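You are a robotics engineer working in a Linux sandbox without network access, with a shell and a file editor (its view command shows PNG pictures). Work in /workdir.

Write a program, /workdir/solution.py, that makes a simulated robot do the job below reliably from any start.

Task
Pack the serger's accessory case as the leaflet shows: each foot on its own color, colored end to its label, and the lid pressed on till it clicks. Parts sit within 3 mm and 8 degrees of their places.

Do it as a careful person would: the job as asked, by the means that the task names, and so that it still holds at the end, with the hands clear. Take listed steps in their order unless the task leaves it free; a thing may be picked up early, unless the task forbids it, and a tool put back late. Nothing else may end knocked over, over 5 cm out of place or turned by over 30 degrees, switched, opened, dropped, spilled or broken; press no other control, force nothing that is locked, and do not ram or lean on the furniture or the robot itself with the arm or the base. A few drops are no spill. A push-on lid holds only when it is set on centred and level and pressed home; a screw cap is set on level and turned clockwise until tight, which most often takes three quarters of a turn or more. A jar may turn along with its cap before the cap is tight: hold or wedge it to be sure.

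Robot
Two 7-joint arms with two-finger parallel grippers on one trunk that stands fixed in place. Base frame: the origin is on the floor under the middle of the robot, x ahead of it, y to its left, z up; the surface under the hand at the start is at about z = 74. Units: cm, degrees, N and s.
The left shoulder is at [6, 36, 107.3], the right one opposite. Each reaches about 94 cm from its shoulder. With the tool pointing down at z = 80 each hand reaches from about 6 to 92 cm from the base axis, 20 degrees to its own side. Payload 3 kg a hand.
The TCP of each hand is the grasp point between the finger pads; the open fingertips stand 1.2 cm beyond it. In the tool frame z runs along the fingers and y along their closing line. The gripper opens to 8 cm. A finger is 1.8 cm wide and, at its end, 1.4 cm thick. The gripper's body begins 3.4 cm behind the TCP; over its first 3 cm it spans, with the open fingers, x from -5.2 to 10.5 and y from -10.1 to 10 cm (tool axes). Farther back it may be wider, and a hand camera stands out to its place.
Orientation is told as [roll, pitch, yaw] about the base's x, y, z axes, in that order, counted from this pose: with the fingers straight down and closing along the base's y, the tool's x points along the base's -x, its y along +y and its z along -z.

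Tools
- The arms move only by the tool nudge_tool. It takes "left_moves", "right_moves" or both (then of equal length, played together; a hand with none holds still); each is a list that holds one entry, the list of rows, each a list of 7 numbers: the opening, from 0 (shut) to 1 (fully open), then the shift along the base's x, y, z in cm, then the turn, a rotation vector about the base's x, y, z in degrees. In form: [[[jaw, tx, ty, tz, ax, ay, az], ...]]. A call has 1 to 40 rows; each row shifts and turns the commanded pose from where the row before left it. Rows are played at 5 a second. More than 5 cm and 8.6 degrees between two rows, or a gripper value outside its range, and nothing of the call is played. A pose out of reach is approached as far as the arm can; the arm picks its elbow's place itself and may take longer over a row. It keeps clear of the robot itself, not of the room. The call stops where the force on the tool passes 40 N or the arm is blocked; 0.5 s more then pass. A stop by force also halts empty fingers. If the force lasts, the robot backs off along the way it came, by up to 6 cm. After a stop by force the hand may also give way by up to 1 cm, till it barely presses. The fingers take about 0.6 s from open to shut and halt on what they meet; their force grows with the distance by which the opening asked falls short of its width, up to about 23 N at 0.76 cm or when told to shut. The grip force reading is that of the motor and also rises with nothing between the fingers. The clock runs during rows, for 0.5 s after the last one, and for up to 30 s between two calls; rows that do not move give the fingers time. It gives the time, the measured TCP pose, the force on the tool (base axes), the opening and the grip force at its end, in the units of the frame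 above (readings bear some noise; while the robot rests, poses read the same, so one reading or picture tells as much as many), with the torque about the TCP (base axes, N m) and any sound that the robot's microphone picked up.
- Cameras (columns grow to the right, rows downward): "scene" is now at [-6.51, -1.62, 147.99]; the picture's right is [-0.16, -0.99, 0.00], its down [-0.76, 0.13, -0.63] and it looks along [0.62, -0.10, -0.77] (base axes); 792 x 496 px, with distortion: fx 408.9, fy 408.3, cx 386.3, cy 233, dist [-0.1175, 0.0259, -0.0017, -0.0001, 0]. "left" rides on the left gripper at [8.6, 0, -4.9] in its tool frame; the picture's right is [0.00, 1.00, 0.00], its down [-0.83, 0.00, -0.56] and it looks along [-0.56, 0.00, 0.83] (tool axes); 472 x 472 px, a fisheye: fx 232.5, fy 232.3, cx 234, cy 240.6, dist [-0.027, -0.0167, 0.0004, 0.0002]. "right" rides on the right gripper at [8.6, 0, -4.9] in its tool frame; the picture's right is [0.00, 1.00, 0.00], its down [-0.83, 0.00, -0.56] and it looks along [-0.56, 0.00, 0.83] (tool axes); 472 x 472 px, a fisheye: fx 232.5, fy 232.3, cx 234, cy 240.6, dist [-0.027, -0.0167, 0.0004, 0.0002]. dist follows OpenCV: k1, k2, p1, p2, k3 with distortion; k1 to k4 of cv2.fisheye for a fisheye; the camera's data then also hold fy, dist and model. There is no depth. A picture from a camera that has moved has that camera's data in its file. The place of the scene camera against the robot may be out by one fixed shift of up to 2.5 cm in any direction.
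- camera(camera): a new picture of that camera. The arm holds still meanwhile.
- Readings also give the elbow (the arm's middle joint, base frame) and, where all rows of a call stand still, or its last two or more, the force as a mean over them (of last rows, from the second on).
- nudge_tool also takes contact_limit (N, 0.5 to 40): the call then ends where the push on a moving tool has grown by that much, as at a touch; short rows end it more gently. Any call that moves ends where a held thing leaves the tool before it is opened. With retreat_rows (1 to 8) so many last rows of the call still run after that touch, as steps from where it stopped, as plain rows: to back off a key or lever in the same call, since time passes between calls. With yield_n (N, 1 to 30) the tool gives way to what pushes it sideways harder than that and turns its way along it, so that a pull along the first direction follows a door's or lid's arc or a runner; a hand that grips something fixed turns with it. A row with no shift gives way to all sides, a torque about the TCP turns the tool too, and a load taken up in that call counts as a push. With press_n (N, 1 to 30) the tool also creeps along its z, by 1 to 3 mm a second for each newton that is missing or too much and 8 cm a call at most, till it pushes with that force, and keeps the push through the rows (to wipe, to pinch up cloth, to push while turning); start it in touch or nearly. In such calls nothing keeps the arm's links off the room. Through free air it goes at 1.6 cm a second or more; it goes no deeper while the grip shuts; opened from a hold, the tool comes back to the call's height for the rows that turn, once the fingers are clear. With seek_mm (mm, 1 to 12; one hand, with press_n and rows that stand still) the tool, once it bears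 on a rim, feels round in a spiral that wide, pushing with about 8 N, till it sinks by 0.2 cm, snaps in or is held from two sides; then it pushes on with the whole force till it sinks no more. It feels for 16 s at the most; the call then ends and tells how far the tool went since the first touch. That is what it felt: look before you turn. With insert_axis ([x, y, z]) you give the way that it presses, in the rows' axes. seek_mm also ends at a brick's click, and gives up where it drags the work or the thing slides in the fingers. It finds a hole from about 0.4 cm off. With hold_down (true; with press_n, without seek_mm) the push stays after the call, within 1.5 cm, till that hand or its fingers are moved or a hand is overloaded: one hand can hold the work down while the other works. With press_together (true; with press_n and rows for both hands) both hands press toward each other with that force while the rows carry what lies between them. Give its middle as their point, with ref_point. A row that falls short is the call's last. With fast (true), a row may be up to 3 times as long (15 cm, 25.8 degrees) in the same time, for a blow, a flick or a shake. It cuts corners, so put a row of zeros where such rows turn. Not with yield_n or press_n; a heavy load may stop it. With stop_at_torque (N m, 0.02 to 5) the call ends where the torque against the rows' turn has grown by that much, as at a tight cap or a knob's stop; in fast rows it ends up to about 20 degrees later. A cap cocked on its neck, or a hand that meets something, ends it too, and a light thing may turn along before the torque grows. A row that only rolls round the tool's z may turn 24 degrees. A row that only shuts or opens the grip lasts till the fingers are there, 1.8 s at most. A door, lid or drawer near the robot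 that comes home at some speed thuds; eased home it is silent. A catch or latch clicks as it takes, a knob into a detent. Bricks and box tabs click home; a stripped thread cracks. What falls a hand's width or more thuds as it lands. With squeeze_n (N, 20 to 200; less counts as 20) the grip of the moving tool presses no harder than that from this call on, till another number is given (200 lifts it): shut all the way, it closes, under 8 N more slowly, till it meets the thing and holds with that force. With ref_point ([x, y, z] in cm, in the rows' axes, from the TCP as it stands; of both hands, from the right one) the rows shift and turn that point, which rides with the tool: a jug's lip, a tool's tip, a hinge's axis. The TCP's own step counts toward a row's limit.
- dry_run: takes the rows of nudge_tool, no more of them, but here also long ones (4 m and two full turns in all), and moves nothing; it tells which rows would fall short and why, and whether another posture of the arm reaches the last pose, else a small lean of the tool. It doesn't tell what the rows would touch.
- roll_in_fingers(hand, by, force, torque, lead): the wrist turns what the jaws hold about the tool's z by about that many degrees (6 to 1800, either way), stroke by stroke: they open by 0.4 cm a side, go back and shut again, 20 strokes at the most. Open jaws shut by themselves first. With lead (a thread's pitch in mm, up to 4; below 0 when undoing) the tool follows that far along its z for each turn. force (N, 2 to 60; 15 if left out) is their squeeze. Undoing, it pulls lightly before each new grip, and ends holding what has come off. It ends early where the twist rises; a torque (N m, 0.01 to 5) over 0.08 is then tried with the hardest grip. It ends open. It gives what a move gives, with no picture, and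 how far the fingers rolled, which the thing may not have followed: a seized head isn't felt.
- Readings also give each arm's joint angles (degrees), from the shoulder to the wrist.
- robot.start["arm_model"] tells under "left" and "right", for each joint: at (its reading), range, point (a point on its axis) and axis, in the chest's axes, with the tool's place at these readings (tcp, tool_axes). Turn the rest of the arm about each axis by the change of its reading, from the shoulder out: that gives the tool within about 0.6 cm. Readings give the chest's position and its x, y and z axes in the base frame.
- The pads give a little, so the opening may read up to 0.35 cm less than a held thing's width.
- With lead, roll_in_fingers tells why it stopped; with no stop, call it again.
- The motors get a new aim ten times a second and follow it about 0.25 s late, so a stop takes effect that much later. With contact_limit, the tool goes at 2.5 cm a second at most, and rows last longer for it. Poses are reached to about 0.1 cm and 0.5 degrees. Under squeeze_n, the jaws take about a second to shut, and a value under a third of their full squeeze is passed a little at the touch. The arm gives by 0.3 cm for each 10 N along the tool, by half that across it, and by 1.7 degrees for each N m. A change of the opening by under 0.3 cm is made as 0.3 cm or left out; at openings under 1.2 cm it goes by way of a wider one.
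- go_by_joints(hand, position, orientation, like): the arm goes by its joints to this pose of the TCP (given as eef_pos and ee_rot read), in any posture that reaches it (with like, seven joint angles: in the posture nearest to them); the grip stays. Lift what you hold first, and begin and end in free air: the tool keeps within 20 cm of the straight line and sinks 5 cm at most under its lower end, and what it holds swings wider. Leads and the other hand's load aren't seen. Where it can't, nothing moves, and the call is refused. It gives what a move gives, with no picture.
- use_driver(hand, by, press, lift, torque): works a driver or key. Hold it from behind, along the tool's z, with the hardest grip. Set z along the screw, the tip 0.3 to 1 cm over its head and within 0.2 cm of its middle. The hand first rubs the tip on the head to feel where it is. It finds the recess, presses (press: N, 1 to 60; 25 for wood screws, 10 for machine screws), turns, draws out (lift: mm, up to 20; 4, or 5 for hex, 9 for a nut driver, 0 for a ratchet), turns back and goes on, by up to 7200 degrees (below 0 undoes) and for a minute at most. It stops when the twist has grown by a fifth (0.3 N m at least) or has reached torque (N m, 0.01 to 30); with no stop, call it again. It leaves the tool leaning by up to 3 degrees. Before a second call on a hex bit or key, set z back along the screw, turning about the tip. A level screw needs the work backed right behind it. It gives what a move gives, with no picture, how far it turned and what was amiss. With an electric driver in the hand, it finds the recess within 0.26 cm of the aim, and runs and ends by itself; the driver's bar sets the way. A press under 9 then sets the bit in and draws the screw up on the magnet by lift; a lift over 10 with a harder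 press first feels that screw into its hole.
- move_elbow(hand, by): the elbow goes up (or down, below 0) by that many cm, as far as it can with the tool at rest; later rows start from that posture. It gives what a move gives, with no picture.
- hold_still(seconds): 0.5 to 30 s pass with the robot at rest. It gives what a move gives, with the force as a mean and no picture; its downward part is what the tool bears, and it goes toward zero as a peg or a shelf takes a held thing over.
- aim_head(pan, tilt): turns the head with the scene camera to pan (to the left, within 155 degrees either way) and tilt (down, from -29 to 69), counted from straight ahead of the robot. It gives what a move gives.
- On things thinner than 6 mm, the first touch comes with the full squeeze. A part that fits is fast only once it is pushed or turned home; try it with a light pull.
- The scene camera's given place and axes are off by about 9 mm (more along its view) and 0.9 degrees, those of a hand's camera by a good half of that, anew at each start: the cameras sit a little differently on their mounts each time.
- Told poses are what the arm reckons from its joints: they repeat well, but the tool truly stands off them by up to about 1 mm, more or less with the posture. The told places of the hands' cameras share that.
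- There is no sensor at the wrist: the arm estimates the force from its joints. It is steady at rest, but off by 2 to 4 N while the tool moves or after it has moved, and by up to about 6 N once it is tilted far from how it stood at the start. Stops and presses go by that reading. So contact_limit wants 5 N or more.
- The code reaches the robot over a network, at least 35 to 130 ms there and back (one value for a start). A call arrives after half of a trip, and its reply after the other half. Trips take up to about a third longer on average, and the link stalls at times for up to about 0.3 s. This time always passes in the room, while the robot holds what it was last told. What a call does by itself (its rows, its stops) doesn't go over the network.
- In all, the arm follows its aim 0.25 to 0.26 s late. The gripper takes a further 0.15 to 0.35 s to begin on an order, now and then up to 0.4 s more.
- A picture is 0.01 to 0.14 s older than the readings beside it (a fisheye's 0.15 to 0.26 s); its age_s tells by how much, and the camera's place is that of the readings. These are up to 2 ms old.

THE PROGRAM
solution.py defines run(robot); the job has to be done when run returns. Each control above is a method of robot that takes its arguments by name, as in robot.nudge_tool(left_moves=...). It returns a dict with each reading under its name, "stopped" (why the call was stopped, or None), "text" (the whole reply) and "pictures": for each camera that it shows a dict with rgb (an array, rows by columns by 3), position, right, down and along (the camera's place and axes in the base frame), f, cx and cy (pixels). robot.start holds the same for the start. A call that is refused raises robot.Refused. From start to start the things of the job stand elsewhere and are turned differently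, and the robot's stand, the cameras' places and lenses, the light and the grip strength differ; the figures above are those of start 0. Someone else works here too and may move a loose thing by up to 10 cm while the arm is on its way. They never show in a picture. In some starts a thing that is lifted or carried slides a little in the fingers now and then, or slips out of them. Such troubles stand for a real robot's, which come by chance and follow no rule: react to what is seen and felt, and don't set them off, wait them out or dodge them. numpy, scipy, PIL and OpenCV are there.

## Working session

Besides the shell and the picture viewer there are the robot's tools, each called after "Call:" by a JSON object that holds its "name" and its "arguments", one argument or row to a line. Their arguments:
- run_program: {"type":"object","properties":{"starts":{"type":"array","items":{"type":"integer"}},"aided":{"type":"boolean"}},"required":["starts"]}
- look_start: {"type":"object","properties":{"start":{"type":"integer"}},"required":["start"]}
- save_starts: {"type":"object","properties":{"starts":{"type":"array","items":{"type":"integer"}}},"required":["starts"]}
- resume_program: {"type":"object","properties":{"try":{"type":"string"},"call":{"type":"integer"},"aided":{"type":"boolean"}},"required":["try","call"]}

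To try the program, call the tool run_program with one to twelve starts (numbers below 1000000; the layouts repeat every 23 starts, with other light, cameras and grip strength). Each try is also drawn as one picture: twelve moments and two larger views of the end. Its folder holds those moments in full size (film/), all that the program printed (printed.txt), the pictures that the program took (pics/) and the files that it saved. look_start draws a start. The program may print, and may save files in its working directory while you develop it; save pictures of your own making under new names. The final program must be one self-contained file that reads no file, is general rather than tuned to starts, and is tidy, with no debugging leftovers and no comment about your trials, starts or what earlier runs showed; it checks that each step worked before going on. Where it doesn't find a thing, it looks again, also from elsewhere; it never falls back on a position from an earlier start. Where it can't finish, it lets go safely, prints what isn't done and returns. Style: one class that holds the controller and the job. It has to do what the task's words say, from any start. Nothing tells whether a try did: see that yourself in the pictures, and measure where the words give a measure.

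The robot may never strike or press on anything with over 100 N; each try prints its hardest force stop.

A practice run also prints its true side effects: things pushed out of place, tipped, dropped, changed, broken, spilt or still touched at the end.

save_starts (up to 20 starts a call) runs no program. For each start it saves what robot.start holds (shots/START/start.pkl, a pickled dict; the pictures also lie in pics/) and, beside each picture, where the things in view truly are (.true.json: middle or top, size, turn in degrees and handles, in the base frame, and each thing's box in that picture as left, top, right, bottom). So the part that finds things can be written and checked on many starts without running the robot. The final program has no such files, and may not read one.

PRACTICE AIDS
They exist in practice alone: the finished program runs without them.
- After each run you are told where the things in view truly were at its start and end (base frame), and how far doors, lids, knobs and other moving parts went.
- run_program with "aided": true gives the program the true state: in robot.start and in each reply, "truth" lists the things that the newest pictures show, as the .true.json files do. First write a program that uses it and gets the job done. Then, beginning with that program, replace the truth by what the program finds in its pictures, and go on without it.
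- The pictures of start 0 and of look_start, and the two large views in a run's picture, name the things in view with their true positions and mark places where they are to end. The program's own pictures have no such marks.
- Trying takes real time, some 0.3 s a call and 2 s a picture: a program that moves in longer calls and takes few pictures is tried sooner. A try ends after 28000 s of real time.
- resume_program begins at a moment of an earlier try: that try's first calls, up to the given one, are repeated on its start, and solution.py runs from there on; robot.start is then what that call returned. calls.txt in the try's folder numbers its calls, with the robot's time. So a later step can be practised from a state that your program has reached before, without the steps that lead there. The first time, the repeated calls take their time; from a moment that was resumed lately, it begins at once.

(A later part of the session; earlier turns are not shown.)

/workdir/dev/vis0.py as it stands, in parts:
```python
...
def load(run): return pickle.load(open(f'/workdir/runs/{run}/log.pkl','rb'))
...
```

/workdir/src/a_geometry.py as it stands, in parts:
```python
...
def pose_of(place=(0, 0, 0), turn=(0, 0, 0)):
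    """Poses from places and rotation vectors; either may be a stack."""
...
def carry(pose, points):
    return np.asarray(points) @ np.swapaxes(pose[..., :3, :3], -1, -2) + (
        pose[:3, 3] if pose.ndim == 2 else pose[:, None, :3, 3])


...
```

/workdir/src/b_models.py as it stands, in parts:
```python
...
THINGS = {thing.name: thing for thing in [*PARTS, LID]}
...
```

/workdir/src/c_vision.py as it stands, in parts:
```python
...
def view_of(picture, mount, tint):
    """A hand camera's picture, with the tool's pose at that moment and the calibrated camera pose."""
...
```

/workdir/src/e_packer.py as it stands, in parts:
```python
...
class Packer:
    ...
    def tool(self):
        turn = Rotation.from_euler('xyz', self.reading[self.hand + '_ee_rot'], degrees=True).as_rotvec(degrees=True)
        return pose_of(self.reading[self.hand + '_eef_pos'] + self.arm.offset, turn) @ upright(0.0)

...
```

```bash
cd /workdir && for s in 0 1 2 3 4 5 6 7 8 10; do echo "== $s"; grep "note lid" runs/018_start$s/trace.txt | cut -c1-130 | head -4;  awk '/^-- lid/{f=1} f' runs/018_start$s/trace.txt | grep -E "measure|press|!" | cut -c1-220 | head -$([ $s = 1 ] && echo 1 || echo 20); done
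```

```text
== 0
  57   110s r note lid w 29.6 at [ 59.1 -34.6  74.9] err [-0.23  0.22  0.01] dyaw 0.3 tilt 0.0/0 (0.0s)
== 1
  57    98s r note lid w 26.9 at [ 65.8 -35.8  74.9] err [ 0.43  0.26 -0.01] dyaw 0.5 tilt 0.0/0 (0.0s)
 682  1194s r note lid w 34.2 at [ 66.7 -35.6  74.9] err [-0.52  0.16 -0.02] dyaw 0.9 tilt 0.0/0 (0.0s)
 685  1200s r note lid w 33.9 at [ 66.7 -35.7  74.9] err [-0.52  0.16 -0.02] dyaw 0.9 tilt 0.0/0 (0.0s)
 692  1213s r measure_load held change [-0.   -0.02 -0.    0.   -0.   -0.  ] err [0.46 0.07 0.03] dyaw 0.6 tilt 0.1/0; goal [-0.27 -0.15 -0.04  0.54]; case err [-0.28  0.26 -0.  ] dyaw 1.1 tilt 0.0/0 (0.1s)
== 2
  57    98s r note lid w 29.4 at [ 60.4 -22.2  74.9] err [-0.03  0.17 -0.02] dyaw -0.6 tilt 0.0/0 (0.0s)
== 3
  57   111s r note lid w 28.1 at [ 70.  -36.5  74.9] err [-0.28 -0.13  0.01] dyaw 0.3 tilt 0.0/0 (0.0s)
 447   813s r note lid w 34.9 at [ 70.2 -36.5  74.9] err [-0.37 -0.12  0.01] dyaw -0.5 tilt 0.0/0 (0.0s)
 450   818s r note lid w 34.0 at [ 70.1 -36.5  74.9] err [-0.36 -0.12  0.01] dyaw -0.4 tilt 0.0/0 (0.0s)
 462   844s r note lid w 33.4 at [ 70.4 -37.2  74.9] err [-0.6   0.06  0.01] dyaw 0.0 tilt 0.0/5 (0.0s)
      ! 455 stopped in row 2 (right hand): the held thing left the tool; the commanded pose is now the measured one None []
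 472   863s r measure_load held change [-0.   -0.02 -0.   -0.    0.   -0.  ] err [-0.54  0.2   0.04] dyaw -0.1 tilt 0.1/2; goal [ 0.17 -0.01 -0.04 -0.75]; case err [-0.12  0.28 -0.01] dyaw -0.9 tilt 0.0/0 (0.1s)
 474   867s r press to 0.50: z 0.65 F 3.2 (0.0s)
 477   871s r press to 0.50: z 0.66 F 2.0 (0.0s)
 480   875s r press to 0.50: z 0.59 F -0.1 (0.0s)
 481   877s r press to -0.60: z 0.18 F 14.4 (0.0s)
 482   879s r press to -0.80: z 0.16 F 18.0 (0.0s)
      ! 483 None snap []
 483   881s r press to -1.00: z 0.07 F 21.2 (0.0s)
 484   882s r press to 0.02: z 0.08 F 0.4 (0.0s)
== 4
  57   112s r note lid w 32.2 at [ 75.7 -39.1  74.9] err [-0.32 -0.32 -0.03] dyaw -0.3 tilt 0.0/0 (0.0s)
 312   578s r note lid w 32.8 at [ 75.7 -39.1  74.9] err [-0.32 -0.19 -0.04] dyaw -0.4 tilt 0.0/0 (0.0s)
 620  1184s r note lid w 34.7 at [ 76.2 -38.8  74.9] err [-0.25  0.09 -0.04] dyaw 1.3 tilt 0.0/0 (0.0s)
 623  1190s r note lid w 34.0 at [ 76.2 -38.8  74.9] err [-0.25  0.09 -0.04] dyaw 1.3 tilt 0.0/0 (0.0s)
 630  1202s r measure_load held change [ 0.   -0.05 -0.   -0.    0.    0.  ] err [-0.14  0.06 -0.  ] dyaw 0.7 tilt 0.2/0; goal [ 0.15  0.07 -0.   -0.19]; case err [ 0.1   0.19 -0.01] dyaw -0.5 tilt 0.0/0 (0.1s)
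 632  1206s r press to 0.50: z 0.76 F 3.1 (0.0s)
 635  1210s r press to 0.50: z 0.75 F 4.0 (0.0s)
 638  1214s r press to 0.50: z 0.67 F 2.2 (0.0s)
 641  1217s r press to 0.50: z 0.76 F 2.0 (0.0s)
 644  1221s r press to 0.50: z 0.40 F -0.2 (0.0s)
 645  1223s r press to -0.60: z 0.09 F 13.2 (0.0s)
 646  1225s r press to -0.80: z 0.07 F 16.9 (0.0s)
      ! 647 None snap []
 647  1227s r press to -1.00: z 0.00 F 18.8 (0.0s)
 648  1228s r press to -0.05: z 0.00 F 1.4 (0.0s)
== 5
  57   107s r note lid w 29.2 at [ 67.7 -32.6  74.9] err [-0.14 -0.24  0.03] dyaw 0.4 tilt 0.0/0 (0.0s)
== 6
  57   102s r note lid w 27.0 at [ 74.4 -25.9  74.9] err [ 0.28 -0.03  0.01] dyaw -1.3 tilt 0.0/1 (0.0s)
 465   819s l note lid w 31.8 at [ 74.9 -26.   74.9] err [ 0.28  0.3  -0.02] dyaw 0.9 tilt 0.0/4 (0.0s)
 494   881s r note lid w 28.6 at [ 74.7 -25.6  74.9] err [-0.09  0.09 -0.02] dyaw 0.2 tilt 0.0/4 (0.0s)
 519   938s l note lid w 28.5 at [ 74.7 -25.6  74.9] err [-0.08  0.07 -0.01] dyaw 0.0 tilt 0.0/4 (0.0s)
== 7
  57   104s r note lid w 27.5 at [ 71.4 -28.3  74.9] err [-0.16  0.12  0.  ] dyaw 0.4 tilt 0.0/0 (0.0s)
 582  1010s r note lid w 34.1 at [ 71.5 -28.1  74.9] err [-0.3   0.01 -0.  ] dyaw -1.6 tilt 0.0/0 (0.0s)
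 585  1016s r note lid w 33.5 at [ 71.5 -28.1  74.9] err [-0.3   0.01 -0.  ] dyaw -1.6 tilt 0.0/0 (0.0s)
 592  1028s r measure_load held change [ 0.   -0.02 -0.   -0.    0.   -0.  ] err [-0.12  0.08 -0.01] dyaw -0.5 tilt 0.1/0; goal [ 0.12  0.02  0.01 -0.24]; case err [0.08 0.2  0.  ] dyaw -0.7 tilt 0.0/0 (0.2s)
 594  1032s r press to 0.50: z 0.61 F -2.1 (0.0s)
 595  1034s r press to -0.60: z 0.12 F 9.8 (0.0s)
 596  1036s r press to -0.80: z 0.12 F 12.9 (0.0s)
 597  1038s r press to -1.00: z 0.11 F 16.6 (0.0s)
      ! 598 None snap []
 598  1040s r press to -1.20: z 0.05 F 20.4 (0.0s)
 599  1042s r press to -0.00: z 0.05 F -0.9 (0.0s)
== 8
  57   106s r note lid w 30.3 at [ 60.1 -26.7  74.9] err [ 0.29  0.09 -0.01] dyaw 0.1 tilt 0.0/0 (0.0s)
== 10
  57   103s r note lid w 27.4 at [ 71.3 -30.8  74.9] err [ 0.13 -0.26 -0.01] dyaw 0.4 tilt 0.0/0 (0.0s)
```

```bash
cd /workdir && for s in 2 5 6 8; do echo "== $s"; grep -B7 -A5 -E "^ +! [0-9]+ .*force" runs/018_start$s/trace.txt | cut -c1-200 | head -32; done
```

```text
== 2
-- blind hem foot failures 0
 127   244s l choose_plan RELOC ax1 skew 1 pitch 8 roll -0 open 4.2/1.8 str 41.0 tw 47 -> [64. 24.] pitch -1 tw -104 (0.8s)
 131   253s l note blind hem foot w 4.1 at [51.8 32.9 75.3] err [0.17 0.17 0.39] dyaw -2.9 tilt 10.2/0 (0.0s)
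 132   253s l choose_plan RELOC ax1 skew 1 pitch 7 roll -5 open 4.2/1.8 str 40.8 tw 42 -> [64. 24.] pitch -1 tw -104 (0.9s)
 134   259s l note blind hem foot w 3.3 at [51.8 32.9 75.2] err [0.16 0.19 0.31] dyaw -1.2 tilt 7.3/0 (0.0s)
 135   259s l choose_plan RELOC ax1 skew 0 pitch 10 roll -0 open 4.2/1.8 str 41.8 tw 46 -> [64. 24.] pitch 2 tw -103 (0.8s)
 139   269s l pick width 1.72/1.78 (0.0s)
      ! 141 stopped in row 1 (left hand): the force on the tool changed by as much as was asked; the commanded pose now lies on the row's line, as far along as the tool got None []
 143   279s l set_down  (0.0s)
-- blind hem foot failures 0
 144   279s l choose_plan direct ax1 skew 0 pitch -0 roll 0 open 4.2/1.8 str 51.4 tw -103 -> [58. 15.] pitch 0 tw -114 (0.2s)
 148   284s l note blind hem foot w 3.3 at [64.  23.9 74.9] err [-0.22 -0.12  0.03] dyaw -0.2 tilt 0.0/0 (0.0s)
 149   284s l choose_plan direct ax1 skew 0 pitch -0 roll 0 open 4.2/1.8 str 51.4 tw -102 -> [58. 15.] pitch 0 tw -114 (0.2s)
--
 310   542s l note oil bottle w 6.9 at [31.5 26.8 74. ] err [0.17 0.23 0.05] dyaw -3.9 tilt 0.0/0 (0.0s)
 311   542s l choose_plan direct ax1 skew 0 pitch -20 roll 0 open 4.7/2.3 str 26.8 tw -107 -> [63. 12.] pitch -20 tw -31 (0.1s)
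 313   550s l note oil bottle w 6.9 at [31.5 26.8 74. ] err [0.17 0.23 0.05] dyaw -3.9 tilt 0.0/0 (0.0s)
 314   550s l choose_plan direct ax1 skew 0 pitch -20 roll 0 open 4.7/2.3 str 26.8 tw -107 -> [63. 12.] pitch -20 tw -31 (0.1s)
 318   560s l pick width 2.31/2.30 (0.0s)
 320   564s l measure_load held change [-0.    0.02  0.    0.    0.   -0.  ] err [ 0.23 -0.18 -0.12] dyaw 0.5 tilt 0.1/0; goal [-0.02 -0.03 -0.03  0.32]; case err [ 0.22 -0.17  0.  ] dyaw -0.2 tilt 0.
 322   568s l press to 0.20: z 0.25 F 1.8 (0.0s)
      ! 323 stopped in row 5 (left hand): the force on the tool passed its limit at 53 N (the readings are from after the stop); the commanded pose is now the measured one None []
 323   570s l press to -0.60: z -0.08 F 0.6 (0.0s)
 324   571s l press to -0.13: z -0.06 F 0.2 (0.0s)
      MOVED blind hem foot [58.2, 14.8, 77.1] -> [58.0, 14.6, 77.1] -91.0 -90.0 0
 330   579s l is_seated oil bottle True err [ 0.16 -0.04  0.05] dyaw -0.3 tilt 0.0/0 sharp 0.46 miss 0.18 (0.3s)
-- needle inserter failures 0
 331   579s l choose_plan RELOC ax1 skew 10 pitch -8 roll -1 open 3.9/1.2 str 67.5 tw -29 -> [64. 32.] pitch -16 tw -56 (0.8s)
 335   589s l note needle inserter w 10.9 at [81.6 30.2 74.9] err [-0.01 -0.22  0.14] dyaw -0.9 tilt 19.9/27 (0.0s)
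 336   589s l choose_plan RELOC ax0 skew 5 pitch -3 roll 1 open 8.0/6.8 str 67.4 tw 60 -> [64. 28.] pitch -22 tw -35 (0.8s)
 338   594s l note needle inserter w 11.0 at [81.7 30.2 74.9] err [-0.03 -0.24  0.16] dyaw -0.5 tilt 17.3/27 (0.0s)
 339   594s l choose_plan RELOC ax0 skew 2 pitch -9 roll 4 open 8.0/6.8 str 65.7 tw 61 -> [64. 36.] pitch -25 tw -23 (0.7s)
== 5
 448   826s r is_seated beading foot True err [ 0.21 -0.04  0.01] dyaw 0.2 tilt 0.0/0 sharp 0.46 miss 0.24 (0.2s)
 448   826s r is_seated thimble True err [ 0.27 -0.15  0.  ] dyaw 0.0 tilt 0.0/0 sharp 0.63 miss 0.24 (0.2s)
 448   826s r is_seated needle case True err [0.05 0.22 0.03] dyaw 0.2 tilt 0.0/0 sharp 0.78 miss 0.05 (0.2s)
 448   826s r is_seated needle inserter True err [0.15 0.17 0.  ] dyaw 0.2 tilt 0.0/0 sharp 0.58 miss 0.15 (0.2s)
-- piping foot failures 0
 449   826s r choose_plan RELOC ax0 skew 1 pitch 2 roll 0 open 6.8/4.4 str 54.0 tw -12 -> [58. 12.] pitch 15 tw 10 (0.9s)
 453   837s r pick width 4.14/4.36 (0.0s)
      ! 455 stopped in row 1 (right hand): the force on the tool changed by as much as was asked; the commanded pose now lies on the row's line, as far along as the tool got None []
 457   844s r set_down  (0.0s)
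-- piping foot failures 0
 458   844s r choose_plan direct ax1 skew 0 pitch -0 roll 0 open 4.2/1.8 str 62.8 tw -82 -> [60. -6.] pitch 0 tw -101 (0.3s)
 462   851s r note piping foot w 4.5 at [58.  11.5 74.9] err [ 0.13 -0.13  0.03] dyaw -0.3 tilt 0.0/0 (0.0s)
 463   851s r choose_plan direct ax1 skew 0 pitch -0 roll 0 open 4.2/1.8 str 62.4 tw 99 -> [60. -6.] pitch 0 tw 79 (0.3s)
--
 474   874s r press to 0.20: z 0.19 F 1.2 (0.0s)
 475   876s r press to -0.60: z 0.01 F 14.6 (0.0s)
 476   878s r press to -0.04: z 0.01 F 3.6 (0.0s)
 482   886s r is_seated piping foot True err [ 0.11 -0.    0.01] dyaw -0.8 tilt 0.0/0 sharp 0.58 miss 0.22 (0.3s)
-- elastic foot failures 0
 483   886s r choose_plan RELOC ax1 skew 1 pitch 1 roll 0 open 2.4/1.8 str 55.2 tw -99 -> [61. 16.] pitch 9 tw -90 (0.9s)
 487   896s r pick width 1.70/1.78 (0.0s)
      ! 489 stopped in row 1 (right hand): the force on the tool changed by as much as was asked; the commanded pose now lies on the row's line, as far along as the tool got None []
 491   903s r set_down  (0.0s)
-- elastic foot failures 0
 492   903s r choose_plan direct ax1 skew 0 pitch -0 roll 0 open 4.2/1.8 str 67.5 tw -91 -> [60. -2.] pitch -0 tw -98 (0.3s)
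 496   909s r note elastic foot w 4.8 at [61.3 16.  74.9] err [ 0.14 -0.11  0.02] dyaw -0.3 tilt 0.0/0 (0.0s)
 497   909s r choose_plan direct ax1 skew 0 pitch -0 roll 0 open 4.2/1.8 str 67.8 tw 88 -> [60. -2.] pitch -0 tw 82 (0.3s)
--
 508   931s r press to 0.20: z 0.14 F 1.3 (0.0s)
 509   932s r press to -0.60: z 0.04 F 15.0 (0.0s)
 510   934s r press to -0.01: z 0.04 F 4.4 (0.0s)
 516   942s r is_seated elastic foot True err [ 0.14 -0.16 -0.01] dyaw 0.2 tilt 0.0/0 sharp 0.58 miss 0.18 (0.3s)
== 6
 427   756s r is_seated ruffle foot True err [ 0.02 -0.06 -0.03] dyaw -0.0 tilt 0.0/0 sharp 0.49 miss 0.23 (0.2s)
 427   756s r is_seated beading foot True err [-0.04 -0.06  0.01] dyaw -0.0 tilt 0.0/0 sharp 0.56 miss 0.26 (0.2s)
 427   756s r is_seated thimble True err [ 0.14 -0.15  0.  ] dyaw 0.0 tilt 0.0/0 sharp 0.67 miss 0.10 (0.2s)
 427   756s r is_seated needle case True err [ 0.14  0.08 -0.08] dyaw -0.0 tilt 0.0/0 sharp 0.78 miss 0.09 (0.2s)
 427   756s r is_seated needle inserter True err [0.07 0.03 0.  ] dyaw -0.0 tilt 0.0/0 sharp 0.61 miss 0.13 (0.2s)
-- elastic foot failures 0
 428   756s r choose_plan RELOC ax1 skew 0 pitch -3 roll -0 open 2.4/1.8 str 48.9 tw -13 -> [61. 12.] pitch -7 tw 5 (0.9s)
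      ! 430 stopped in row 3 (right hand): the force on the tool changed by as much as was asked; the commanded pose now lies on the row's line, as far along as the tool got None []
 430   763s r TROUBLE in pick: the fingers met something
-- elastic foot failures 1
 433   765s r find_case_again  (6.5s)
 434   765s r choose_plan RELOC ax1 skew 0 pitch -2 roll 0 open 2.4/1.8 str 49.1 tw -12 -> [61. 12.] pitch -6 tw 5 (0.7s)
 438   778s r sight elastic foot NOT THERE (1.5s)
--
 465   819s l note elastic foot None (0.0s)
 465   819s l note blind hem foot None (0.0s)
 465   819s l note cording foot None (0.0s)
 465   819s l survey mat [66.22  1.11 73.98] leaflet [93.78 -3.88 73.97] true [93.7, -4.0, 87.3] (16.7s)
 465   819s l hunt  (21.1s)
-- elastic foot failures 1
 466   819s l choose_plan RELOC ax1 skew 1 pitch -3 roll 0 open 7.2/1.8 str 56.9 tw -7 -> [61. 12.] pitch -3 tw -32 (0.9s)
      ! 468 stopped in row 3 (left hand): the force on the tool changed by as much as was asked; the commanded pose now lies on the row's line, as far along as the tool got None []
 468   841s l TROUBLE in pick: the fingers met something
-- elastic foot failures 2
 471   844s l find_case_again  (5.9s)
 494   881s r note lid w 28.6 at [ 74.7 -25.6  74.9] err [-0.09  0.09 -0.02] dyaw 0.2 tilt 0.0/4 (0.0s)
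 494   881s r note elastic foot None (0.0s)
--
 519   938s l note blind hem foot None (0.0s)
 519   938s l note cording foot None (0.0s)
 519   938s l survey mat [66.21  1.11 73.99] leaflet [93.92 -3.89 73.94] true [93.7, -4.0, 87.3] (17.6s)
 519   938s l hunt  (23.0s)
== 8
-- blind hem foot failures 0
 109   226s l choose_plan RELOC ax1 skew 3 pitch 5 roll -14 open 4.3/1.8 str 52.1 tw 6 -> [64. 28.] pitch 3 tw -107 (1.0s)
 113   235s l note blind hem foot w 3.8 at [61.4 39.8 74.8] err [ 0.05 -0.06  0.17] dyaw 3.0 tilt 23.2/21 (0.0s)
 114   235s l choose_plan RELOC ax0 skew 2 pitch 9 roll -6 open 6.8/4.4 str 48.2 tw 95 -> [64. 28.] pitch -12 tw -32 (1.0s)
 116   239s l note blind hem foot w 3.9 at [61.4 39.8 74.8] err [ 0.02 -0.06  0.18] dyaw 5.7 tilt 20.8/21 (0.0s)
 117   239s l choose_plan RELOC ax0 skew 1 pitch 7 roll -4 open 6.8/4.4 str 48.1 tw 99 -> [64. 28.] pitch -14 tw -32 (1.0s)
 121   250s l pick width 4.28/4.36 (0.0s)
      ! 123 stopped in row 1 (left hand): the force on the tool changed by as much as was asked; the commanded pose now lies on the row's line, as far along as the tool got None []
 125   259s l set_down  (0.0s)
-- blind hem foot failures 0
 126   259s l choose_plan direct ax1 skew 0 pitch -0 roll 0 open 4.2/1.8 str 50.8 tw 63 -> [58. 11.] pitch -0 tw 73 (0.2s)
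 130   267s l note blind hem foot w 4.2 at [64.1 28.  74.9] err [0.09 0.01 0.04] dyaw 0.4 tilt 0.0/0 (0.0s)
 131   267s l choose_plan direct ax1 skew 0 pitch -0 roll 0 open 4.2/1.8 str 50.8 tw -116 -> [58. 11.] pitch 0 tw -107 (0.2s)
--
 560   985s l press to 0.20: z 0.20 F -0.4 (0.0s)
 561   986s l press to -0.60: z 0.01 F 14.0 (0.0s)
 562   988s l press to -0.04: z 0.01 F 2.8 (0.0s)
 568   996s l is_seated piping foot True err [-0.  0.  0.] dyaw -0.3 tilt 0.0/0 sharp 0.53 miss 0.22 (0.2s)
-- elastic foot failures 0
 569   996s l choose_plan RELOC ax1 skew 0 pitch -2 roll -0 open 2.5/1.8 str 51.2 tw 78 -> [64. 24.] pitch -0 tw 57 (1.1s)
 573  1006s l pick width 1.72/1.78 (0.0s)
      ! 575 stopped in row 1 (left hand): the force on the tool changed by as much as was asked; the commanded pose now lies on the row's line, as far along as the tool got None []
 577  1013s l set_down  (0.0s)
-- elastic foot failures 0
 578  1013s l choose_plan direct ax1 skew 0 pitch -0 roll 0 open 4.2/1.8 str 51.3 tw 57 -> [58.  6.] pitch 0 tw 77 (0.2s)
 582  1019s l note elastic foot w 4.7 at [64.3 23.9 74.9] err [ 0.07 -0.07 -0.02] dyaw 0.1 tilt 0.0/0 (0.0s)
 583  1019s l choose_plan direct ax1 skew 0 pitch -0 roll 0 open 4.2/1.8 str 51.7 tw 57 -> [58.  6.] pitch -0 tw 77 (0.2s)
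--
 594  1041s l press to 0.20: z 0.25 F 0.3 (0.0s)
 595  1043s l press to -0.60: z -0.03 F 14.3 (0.0s)
 596  1045s l press to -0.08: z -0.03 F 3.4 (0.0s)
 602  1052s l is_seated elastic foot True err [-0.07  0.01 -0.01] dyaw 0.0 tilt 0.0/0 sharp 0.54 miss 0.17 (0.2s)
```

```bash
cd /workdir && for s in 5 6 8; do echo "== $s"; grep -B5 -A4 -E "passed its limit" runs/018_start$s/trace.txt | cut -c1-170 | head -32; done; sed -n 139,143p runs/018_start2/calls.txt | cut -c1-400; sed -n 322,324p runs/018_start2/calls.txt | cut -c1-600
```

```text
== 5
 558  1014s r is_seated needle case True err [0.07 0.1  0.03] dyaw 0.2 tilt 0.0/0 sharp 0.69 miss 0.22 (0.2s)
 558  1014s r is_seated needle inserter True err [0.16 0.14 0.  ] dyaw 0.2 tilt 0.0/0 sharp 0.62 miss 0.24 (0.2s)
 558  1014s r is_seated ruffle foot True err [ 0.18 -0.14 -0.03] dyaw 0.2 tilt 0.0/0 sharp 0.47 miss 0.34 (0.2s)
-- blind hem foot failures 0
 559  1014s r choose_plan RELOC ax1 skew 3 pitch -2 roll -0 open 7.0/1.8 str 57.3 tw -97 -> [58. 12.] pitch 5 tw -91 (1.1s)
      ! 562 stopped in row 1 (right hand): the force on the tool passed its limit at 51 N (the readings are from after the stop); the commanded pose is now the measured o
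 563  1026s r TROUBLE in pick: it does not sit in the fingers as it should
-- blind hem foot failures 1
      MOVED accessory case [62.7, -8.1, 75.9] -> [62.7, -7.8, 75.9] -95.0 -95.0 0
      MOVED elastic foot [60.2, -2.2, 77.1] -> [60.4, -0.5, 77.8] -95.0 -87.0 90
== 6
 578  1046s r note cording foot w 0.0 at [51.3 -2.  76.9] err [ -5.75 -18.59   0.47] dyaw -173.4 tilt 0.0/0 (0.0s)
 578  1046s r survey mat [66.22  1.12 73.99] leaflet [94.03 -3.94 73.91] true [93.7, -4.0, 87.3] (15.0s)
 578  1046s r hunt  (20.3s)
-- blind hem foot failures 0
 579  1046s r choose_plan RELOC ax1 skew 0 pitch -6 roll 0 open 7.1/1.8 str 46.8 tw -11 -> [61. 12.] pitch -6 tw 5 (0.9s)
      ! 582 stopped in row 1 (right hand): the force on the tool passed its limit at 60 N (the readings are from after the stop); the commanded pose is now the measured o
 583  1070s r TROUBLE in pick: it does not sit in the fingers as it should
-- blind hem foot failures 1
      MOVED accessory case [60.9, -2.9, 75.9] -> [60.6, -2.9, 75.9] -2.0 -2.0 0
      MOVED elastic foot [55.1, -5.6, 77.1] -> [54.8, -5.6, 77.3] -2.0 -2.0 19
== 8
 767  1324s l press to -0.60: z 0.10 F 14.8 (0.0s)
 768  1326s l press to 0.05: z 0.10 F 2.6 (0.0s)
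 774  1333s l is_seated cording foot True err [-0.04  0.08 -0.01] dyaw 0.4 tilt 0.0/0 sharp 0.55 miss 0.25 (0.2s)
-- ruffle foot failures 0
 775  1333s l choose_plan RELOC ax1 skew 2 pitch 1 roll -0 open 6.5/1.8 str 59.1 tw -93 -> [ 46. -20.] pitch 10 tw -78 (1.4s)
      ! 778 stopped in row 1 (left hand): the force on the tool passed its limit at 51 N (the readings are from after the stop); the commanded pose is now the measured on
 779  1344s l TROUBLE in pick: it slipped from the fingers
-- ruffle foot failures 1
      MOVED cording foot [58.6, -8.8, 77.2] -> [58.6, -9.0, 77.5] -88.0 -87.0 23
 781  1346s l find_case_again  (8.6s)
139 269.1 s nudge_tool
140 274.7 s nudge_tool
141 276.9 s nudge_tool
142 278.0 s nudge_tool
143 279.0 s nudge_tool
322 568.1 s nudge_tool
323 569.7 s nudge_tool
324 571.4 s nudge_tool
```

```bash
cd /workdir && cat dev/ins.py; python3 dev/ins.py 018 | tail -30 | cut -c1-200
```

```text
import sys,re,glob
for f in sorted(sum([glob.glob(f'/workdir/runs/{a}*/trace.txt') for a in sys.argv[1:] if a[0]!='-'],[])):
    print(f.split('/')[-2]); line=None; out=[]
    for l in open(f):
        if l.startswith('--'): name=l[3:].split(' failures')[0]
        if 'measure_load' in l and 'held' in l:
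            n=[float(x) for x in re.findall(r'-?\d+\.\d*',l.split('held change')[1].split('; case')[0])]
            out.append('  %-8s %s dy %5.2f err %s goalz %5.2f |'%(name[:8],l[12],n[1],' '.join('%5.2f'%x for x in n[6:9]) if len(n)>12 else '',n[-2]))
            m=re.search(r'tilt ([\d.]+)/(\d+)',l)
            if m and int(m[2])>1: out[-1]+=' TILT%s'%m[2]
        m=re.search(r'press to (\S+): z (\S+) F (\S+)',l)
        if m and out and (m[1] in('0.20','0.50','-0.60')): out[-1]+=' %s%s'%(m[2],'!' if m[1]=='-0.60' else '')
        if 'snap' in l: out[-1]+=' SNAP'
        if 'is_seated' in l and out: out[-1]+=' => '+re.sub(r'\s+',' ',l.split('is_seated')[1].replace(name,'').split('(')[0])
    print('\n'.join(o[:230] for o in out if '-a' in sys.argv or o.count('!')!=1 or len(o.split('|')[1].split('=>')[0].split())>2 or 'False' in o))
  elastic  l dy  0.01 err  0.07  0.02 -0.05 goalz  0.04 | 0.49 0.49 0.48 0.23 -0.04! =>  True err [ 0.11 -0.02 -0.01] dyaw 0.3 tilt 0.0/0 sharp 0.61 miss 0.16 
  ruffle f l dy -0.00 err  0.25  0.00  0.15 goalz -0.01 | 0.25 0.24! 0.44 0.42 0.39 0.71 0.68 0.69 0.36 0.35 0.67 0.65
  ruffle f r dy -0.03 err  0.07 -0.03 -0.03 goalz -0.01 | 0.45 0.43 0.21 -0.01! =>  True err [ 0.14 -0.12 -0.04] dyaw -0.0 tilt 0.0/0 sharp 0.60 miss 0.21 
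  beading  l dy -0.01 err  0.05 -0.01  0.01 goalz -0.01 | 0.47 0.47 0.19 0.07! =>  True err [0.1 0.07 0. ] dyaw -0.0 tilt 0.0/0 sharp 0.58 miss 0.25 
  needle i r dy -0.04 err  0.05  0.04 -0.01 goalz  0.00 | 0.52 0.21 0.02! =>  True err [ 0.21 0.02 -0.01] dyaw -0.2 tilt 0.0/0 sharp 0.54 miss 0.14 
  lid      r dy -0.05 err -0.14  0.06 -0.00 goalz -0.00 | 0.76 0.75 0.67 0.76 0.40 0.09! SNAP
018_start5
  elastic  l dy  0.01 err  0.12  0.06  0.02 goalz -0.03 | 0.47 0.52 0.47 0.18 0.05! =>  True err [ 0.07 0.05 -0.01] dyaw 0.2 tilt 0.0/0 sharp 0.51 miss 0.23 
  looper b l dy -0.00 err -0.16  0.20  0.02 goalz  0.01 | 0.16 0.13! =>  True err [-0.1 0.13 -0.07] dyaw 0.2 tilt 0.0/0 sharp 0.63 miss 0.15  =>  piping foot False err [0.24 0. 0.01] dyaw 0.1 tilt 0.0
  ruffle f r dy -0.03 err  0.13 -0.06 -0.02 goalz -0.01 | 0.16 0.01! =>  True err [ 0.18 -0.13 -0.03] dyaw -0.1 tilt 0.0/0 sharp 0.49 miss 0.17  =>  blind hem foot False err [ 0.21 -0.14 0.05] dyaw 0.
018_start6
  beading  l dy -0.02 err -0.02  0.00  0.06 goalz -0.05 | 0.50 0.52 0.50 0.24 0.00! =>  True err [0.02 0.02 0.01] dyaw 0.2 tilt 0.0/0 sharp 0.52 miss 0.31 
  looper b r dy -0.02 err  0.14 -0.03 -0.07 goalz -0.00 | 0.23 0.01! =>  True err [ 0.05 -0.07 -0.07] dyaw 0.0 tilt 0.0/0 sharp 0.68 miss 0.14  =>  piping foot True err [0.06 0.08 0.01] dyaw -0.0 tilt
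  blind he l dy -0.02 err  0.10  0.05  0.08 goalz -0.03 | 0.31 0.29! 0.31 0.29! 0.27 0.26! 0.27 0.26! 0.30 0.29! 0.29 0.27! 0.27 0.28! 0.32 0.30! 0.28 0.27! 0.28 0.27! 0.30 0.29!
  cording  l dy -0.00 err  0.06 -0.02 -0.09 goalz -0.07 | 0.19 0.06! =>  True err [ 0.11 0.06 -0.06] dyaw -0.3 tilt 0.0/1 sharp 0.57 miss 0.30  =>  piping foot False err [ 0.11 -0.06 0.08] dyaw 0.7 ti
  piping f l dy -0.00 err  0.09  0.02 -0.03 goalz  0.01 | 0.17 -0.09! =>  True err [0.09 0.06 0.08] dyaw -0.6 tilt 0.0/1 sharp 0.60 miss 0.25  =>  oil bottle False err [ 0.73 0.79 -0.29] dyaw -23.9 ti
018_start7
  thimble  l dy -0.02 err  0.08  0.07 -0.04 goalz  0.04 | 0.44 0.50 0.25 -0.03! =>  True err [0.18 0.15 0. ] dyaw 0.0 tilt 0.0/0 sharp 0.71 miss 0.09 
  looper b r dy -0.04 err  0.16  0.06 -0.11 goalz  0.04 | 0.17 0.01! =>  True err [ 0.11 0. -0.07] dyaw -0.0 tilt 0.0/0 sharp 0.62 miss 0.17  =>  piping foot True err [0.04 0.11 0.01] dyaw -0.1 tilt 0
  needle i r dy -0.06 err  0.08  0.01 -0.02 goalz  0.02 | 0.44 0.44 0.51 0.53 0.38 0.45 0.50 0.49 0.51 0.51 0.25 0.01! =>  True err [0.13 0.04 0. ] dyaw 0.6 tilt 0.0/0 sharp 0.47 miss 0.16  =>  piping
  lid      r dy -0.02 err -0.12  0.08 -0.01 goalz  0.01 | 0.61 0.12! SNAP
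018_start8
  cording  l dy -0.01 err -0.08  0.02 -0.12 goalz -0.01 | 0.33 0.14! =>  False err [-0.18 0.08 -0.33] dyaw 0.2 tilt 0.0/7 sharp 0.54 miss 0.71 
  oil bott l dy -0.04 err -0.04 -0.09  0.00 goalz  0.05 | 0.34 0.33! 0.44 0.12 0.07! =>  True err [0.04 0.01 0.05] dyaw 0.7 tilt 0.0/0 sharp 0.70 miss 0.09 
  needle i l dy -0.04 err -0.05 -0.04 -0.03 goalz  0.03 | 0.37 0.37 0.40 0.44 0.23 -0.01! =>  True err [-0.01 0.05 0. ] dyaw -0.3 tilt 0.0/0 sharp 0.58 miss 0.22 
  looper b l dy -0.05 err -0.04  0.00 -0.17 goalz -0.01 | 0.18 -0.06! =>  True err [-0.11 0.06 -0.08] dyaw -0.3 tilt 0.0/0 sharp 0.65 miss 0.18  =>  piping foot False err [ 0.13 -0.12 0. ] dyaw -0.4 t
  cording  l dy -0.04 err  0.02 -0.01  0.35 goalz  0.02 | 0.51 0.51 0.52 0.42 0.35 0.41 0.38 0.39 0.39 0.67 0.66
  ruffle f l dy -0.06 err -0.02 -0.05 -0.07 goalz -0.04 | 0.41 0.39 0.26 -0.06! =>  True err [ 0.03 0.08 -0.01] dyaw 0.4 tilt 0.0/0 sharp 0.52 miss 0.23  =>  blind hem foot True err [-0.06 0.02 0.07] 
  oil bott l dy -0.05 err -0.07  0.01  0.08 goalz -0.03 | 0.40 0.52 0.33 0.31! 0.48 0.37 0.51 0.37 0.48 0.44 0.18 -0.01! =>  True err [-0. 0.1 0.05] dyaw -0.5 tilt 0.0/0 sharp 0.43 miss 0.28 
  looper b l dy -0.04 err -0.12  0.02 -0.14 goalz -0.04 | 0.20 -0.04! =>  True err [-0.12 -0.05 -0.07] dyaw -0.0 tilt 0.0/0 sharp 0.64 miss 0.21  =>  blind hem foot True err [-0.02 0.02 0.05] dyaw -0.
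```

```bash
cd /workdir
cat tmp/seat2.py; cat dev/vis0.py
```

```text
exec(open('/workdir/dev/bench.py').read().split("def do(")[0])
D=pickle.load(open('/workdir/tmp/seat.pkl','rb'))
def do(item):
    run,g,x=item; th=THINGS[g[0]['thing']]; p=packer(g[0]); views=p.aligned([fullview(e) for e in g])
    f=fit_at_seat(th,p.case@th.seat,views); out=[('good' if x[3]==0 and abs(x[0][2])<.2 else 'bad',th.name,f.sharpness,f.miss,run,g[0]['call'])]
    k=[t.name for t in PARTS].index(th.name)
    nxt=[t for t in PARTS[k+1:] if norm((t.seat-th.seat)[:3,3])<9][:1]
    for t in nxt:
        f=fit_at_seat(t,p.case@t.seat,views); out.append(('empty',t.name,f.sharpness,f.miss,run,g[0]['call']))
    return out
with Pool(2) as p: R=sum(p.map(do,D),[])
for c in ('good','bad','empty'):
    print(c)
    for n in THINGS:
        r=[x for x in R if x[0]==c and x[1]==n]
        if r: print('  %-15s'%n,' '.join('%.2f/%.2f'%x[2:4] for x in r))
import glob,pickle,time,sys
for _f in sorted(glob.glob('/workdir/src/[a-e]_*.py')): exec(compile(open(_f).read(),_f,'exec'))
np.set_printoptions(precision=3,suppress=True,linewidth=170)
def load(run): return pickle.load(open(f'/workdir/runs/{run}/log.pkl','rb'))
def save(n,im): cv2.imwrite('/workdir/tmp/'+n,np.ascontiguousarray(im[:,:,::-1]))
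def grid(ims,n):
    ims=list(ims)
    while len(ims)%n: ims.append(np.zeros_like(ims[0]))
    return np.vstack([np.hstack(ims[i:i+n]) for i in range(0,len(ims),n)])
def tool_pose(r,h):
    p=np.eye(4); p[:3,:3]=Rotation.from_euler('xyz',r[h+'_ee_rot'],degrees=True).as_matrix()@np.diag([-1.,1,-1]); p[:3,3]=r[h+'_eef_pos']; return p
def truth_pose(t): return pose_of([*t['centre'][:2],t['foot_top_z'][0]],[0,0,t['yaw']])
def truths(L):
    T={}
    for l in L:
        for t in l[2]['truth']: T.setdefault(t['name'],t)
    return T
def crop(view,centre,half,size,model=None,pose=None,found=False,gain=1):
    """magnified picture around a point with the model's visible edges"""
    c=project(view,np.array([centre]))[0]; k=size/(2*half)
    A=np.array([[k,0,size/2-k*c[0]],[0,k,size/2-k*c[1]]]); im=cv2.warpAffine(view.rgb,A,(size,size),flags=cv2.INTER_CUBIC)
    im=np.clip(im*float(gain),0,255).astype(np.uint8)
    if model is not None:
        e=find_edges(model,pose,view,2)
        for p,f in zip(project(view,carry(pose,e.points)),e.found):
            cv2.circle(im,tuple(np.round((A@[*p,1])*8).astype(int)),8,(0,255,255),-1,cv2.LINE_AA,3)
            if found: cv2.circle(im,tuple(np.round((A@[*f,1])*8).astype(int)),6,(255,0,255),-1,cv2.LINE_AA,3)
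    return im
RUNS=['009_start%d'%s for s in (1,2,4,6,8,9,12,16,20,22)]
def bounds_report(model,obs,reach=2.5,quiet=False):
    """obs: list of (pose,view). robust shift of each box bound"""
    E=[(find_edges(model,p,v,reach),p,v) for p,v in obs]; out={}
    for i,(mat,rings) in enumerate(model.solids):
        lo,hi=rings.reshape(-1,3).min(0),rings.reshape(-1,3).max(0); line=[]
        for ax in range(3):
            for val in (lo[ax],hi[ax]):
                G=[];S=[];W=[]
                for e,p,v in E:
                    if not len(e.points): continue
                    sel=(abs(e.points[:,ax]-val)<.015)&(e.points>lo-.02).all(1)&(e.points<hi+.02).all(1)
                    if not sel.any(): continue
                    g=edge_gaps(e,p,v); s=(edge_gaps(e,p@pose_of(np.eye(3)[ax]*.01),v)-g)/.01
                    G+=list(g[sel]);S+=list(s[sel]);W+=list(e.weights[sel])
                G,S,W=map(np.array,(G,S,W))
                if len(G)<10 or (W*S*S).sum()<300: line.append('%6.2f (  --- )'%val); continue
                d=0
                for _ in range(20):
                    w=W*W/(1+((G+S*d)/.5)**2); d=-(w*S*G).sum()/(w*S*S).sum()
                line.append('%6.2f (%6.2f)'%(val,val+d)); out[i,ax,val]=val+d
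        if not quiet: print('%-7s'%mat,' '.join(line))
    return out
PART={p.name:p for p in PARTS}
def part_truth(t):
    return pose_of([*t['centre'][:2],t['foot_top_z'][0]],[0,0,t['yaw']+(90 if 'foot' in t['name'] else 0)])
def mounts(): return pickle.load(open('/workdir/tmp/calib.pkl','rb'))
def mkview(r,h,mount,tint=USUAL_TINT):
    v=view_of(r['pictures'][h],mount,tint); v.rgb=r['pictures'][h]['rgb']; v.opening=r[h+'_grip_width']; return v
```

```bash
cd /workdir && cat > dev/seatset.py <<'EOF'
"""collects seat checks -> tmp/seatset.pkl : (run, kind, name, entries, label, err)"""
exec(open('/workdir/dev/vis1.py').read())
import os
def label_of(th,T):
    t,c=T.get(th.name),T.get('accessory case')
    if not t or not c: return None,None
    case=pose_of([*c['centre'][:2],c['centre'][2]-1.0],Z*c['yaw'])
    want=carry(case@th.seat,(th.model.low*(1,1,0)+th.model.high)/2)
    e=(np.array(t['centre'])-want)@(case@th.seat)[:3,:3]
    if norm(e)>2.5: return 'empty',e
    return ('good' if t['tilt']<3 and abs(e[2])<.17 and norm(e[:2])<.4 else 'bad'),np.r_[e,t['tilt']]
out=[]
for run in sorted(os.path.basename(os.path.dirname(f)) for a in sys.argv[1:] for f in glob.glob(f'/workdir/runs/{a}*/log.pkl')):
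    L=load(run); i=0; T={}
    while i<len(L):
        e=L[i]; w=e['where'][0]
        if w in ('attempt','inspect','check_seat') and e['held'] is None:
            g=[e]+([L[i+1]] if i+1<len(L) and L[i+1]['where']==e['where'] and L[i+1]['call']-e['call']<=2 else [])
            i+=len(g)
            T={t['name']:t for x in g for t in x['truth']}
            if w=='inspect':
                x=carry(inv(e['case']),view_of(e['picture'],e['mount'],e['tint']).tool[:3,3])
                first=not(i-len(g)>0 and L[i-len(g)-1]['where'][0]=='inspect' and e['call']-L[i-len(g)-1]['call']<5)
                names=[n for n in e['packed'] if THINGS[n].seat[0,3]*(-1 if first else 1)>0]
            else: names=[e['thing']]
            for n in names:
                if n=='lid': continue
                lab,err=label_of(THINGS[n],T)
                if lab: out.append((run,w,n,g,lab,err))
        else: i+=1
pickle.dump(out,open('/workdir/tmp/seatset.pkl','wb'))
import collections
print(collections.Counter((o[0][:3],o[1],o[4]) for o in out))
EOF
python3 dev/seatset.py 017 018; ls -la tmp/seatset.pkl; python3 - <<'EOF'
import pickle
L=pickle.load(open('/workdir/runs/017_start1/log.pkl','rb'))
import collections
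print(collections.Counter(tuple(e['where'][:2]) for e in L))
EOF
```

```text
Counter({('018', 'inspect', 'good'): 234, ('018', 'attempt', 'good'): 140, ('017', 'check_seat', 'good'): 62, ('017', 'inspect', 'good'): 33, ('017', 'check_seat', 'bad'): 32, ('018', 'attempt', 'bad'): 2, ('018', 'inspect', 'empty'): 2, ('018', 'inspect', 'bad'): 2})
-rw-r--r-- 1 agent agent 386423892 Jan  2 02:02 tmp/seatset.pkl
Counter({('survey', 'hunt'): 231, ('approach', 'attempt'): 41, ('find_case_again', '_again2'): 27, ('check_seat', 'attempt'): 24, ('calibrate_camera', 'set_up'): 14, ('measure_load', 'bring_over_seat'): 12, ('survey', 'set_up'): 11, ('hunt', 'approach'): 4, ('get_bearings', 'set_up'): 2, ('inspect', 'persist'): 2})
```

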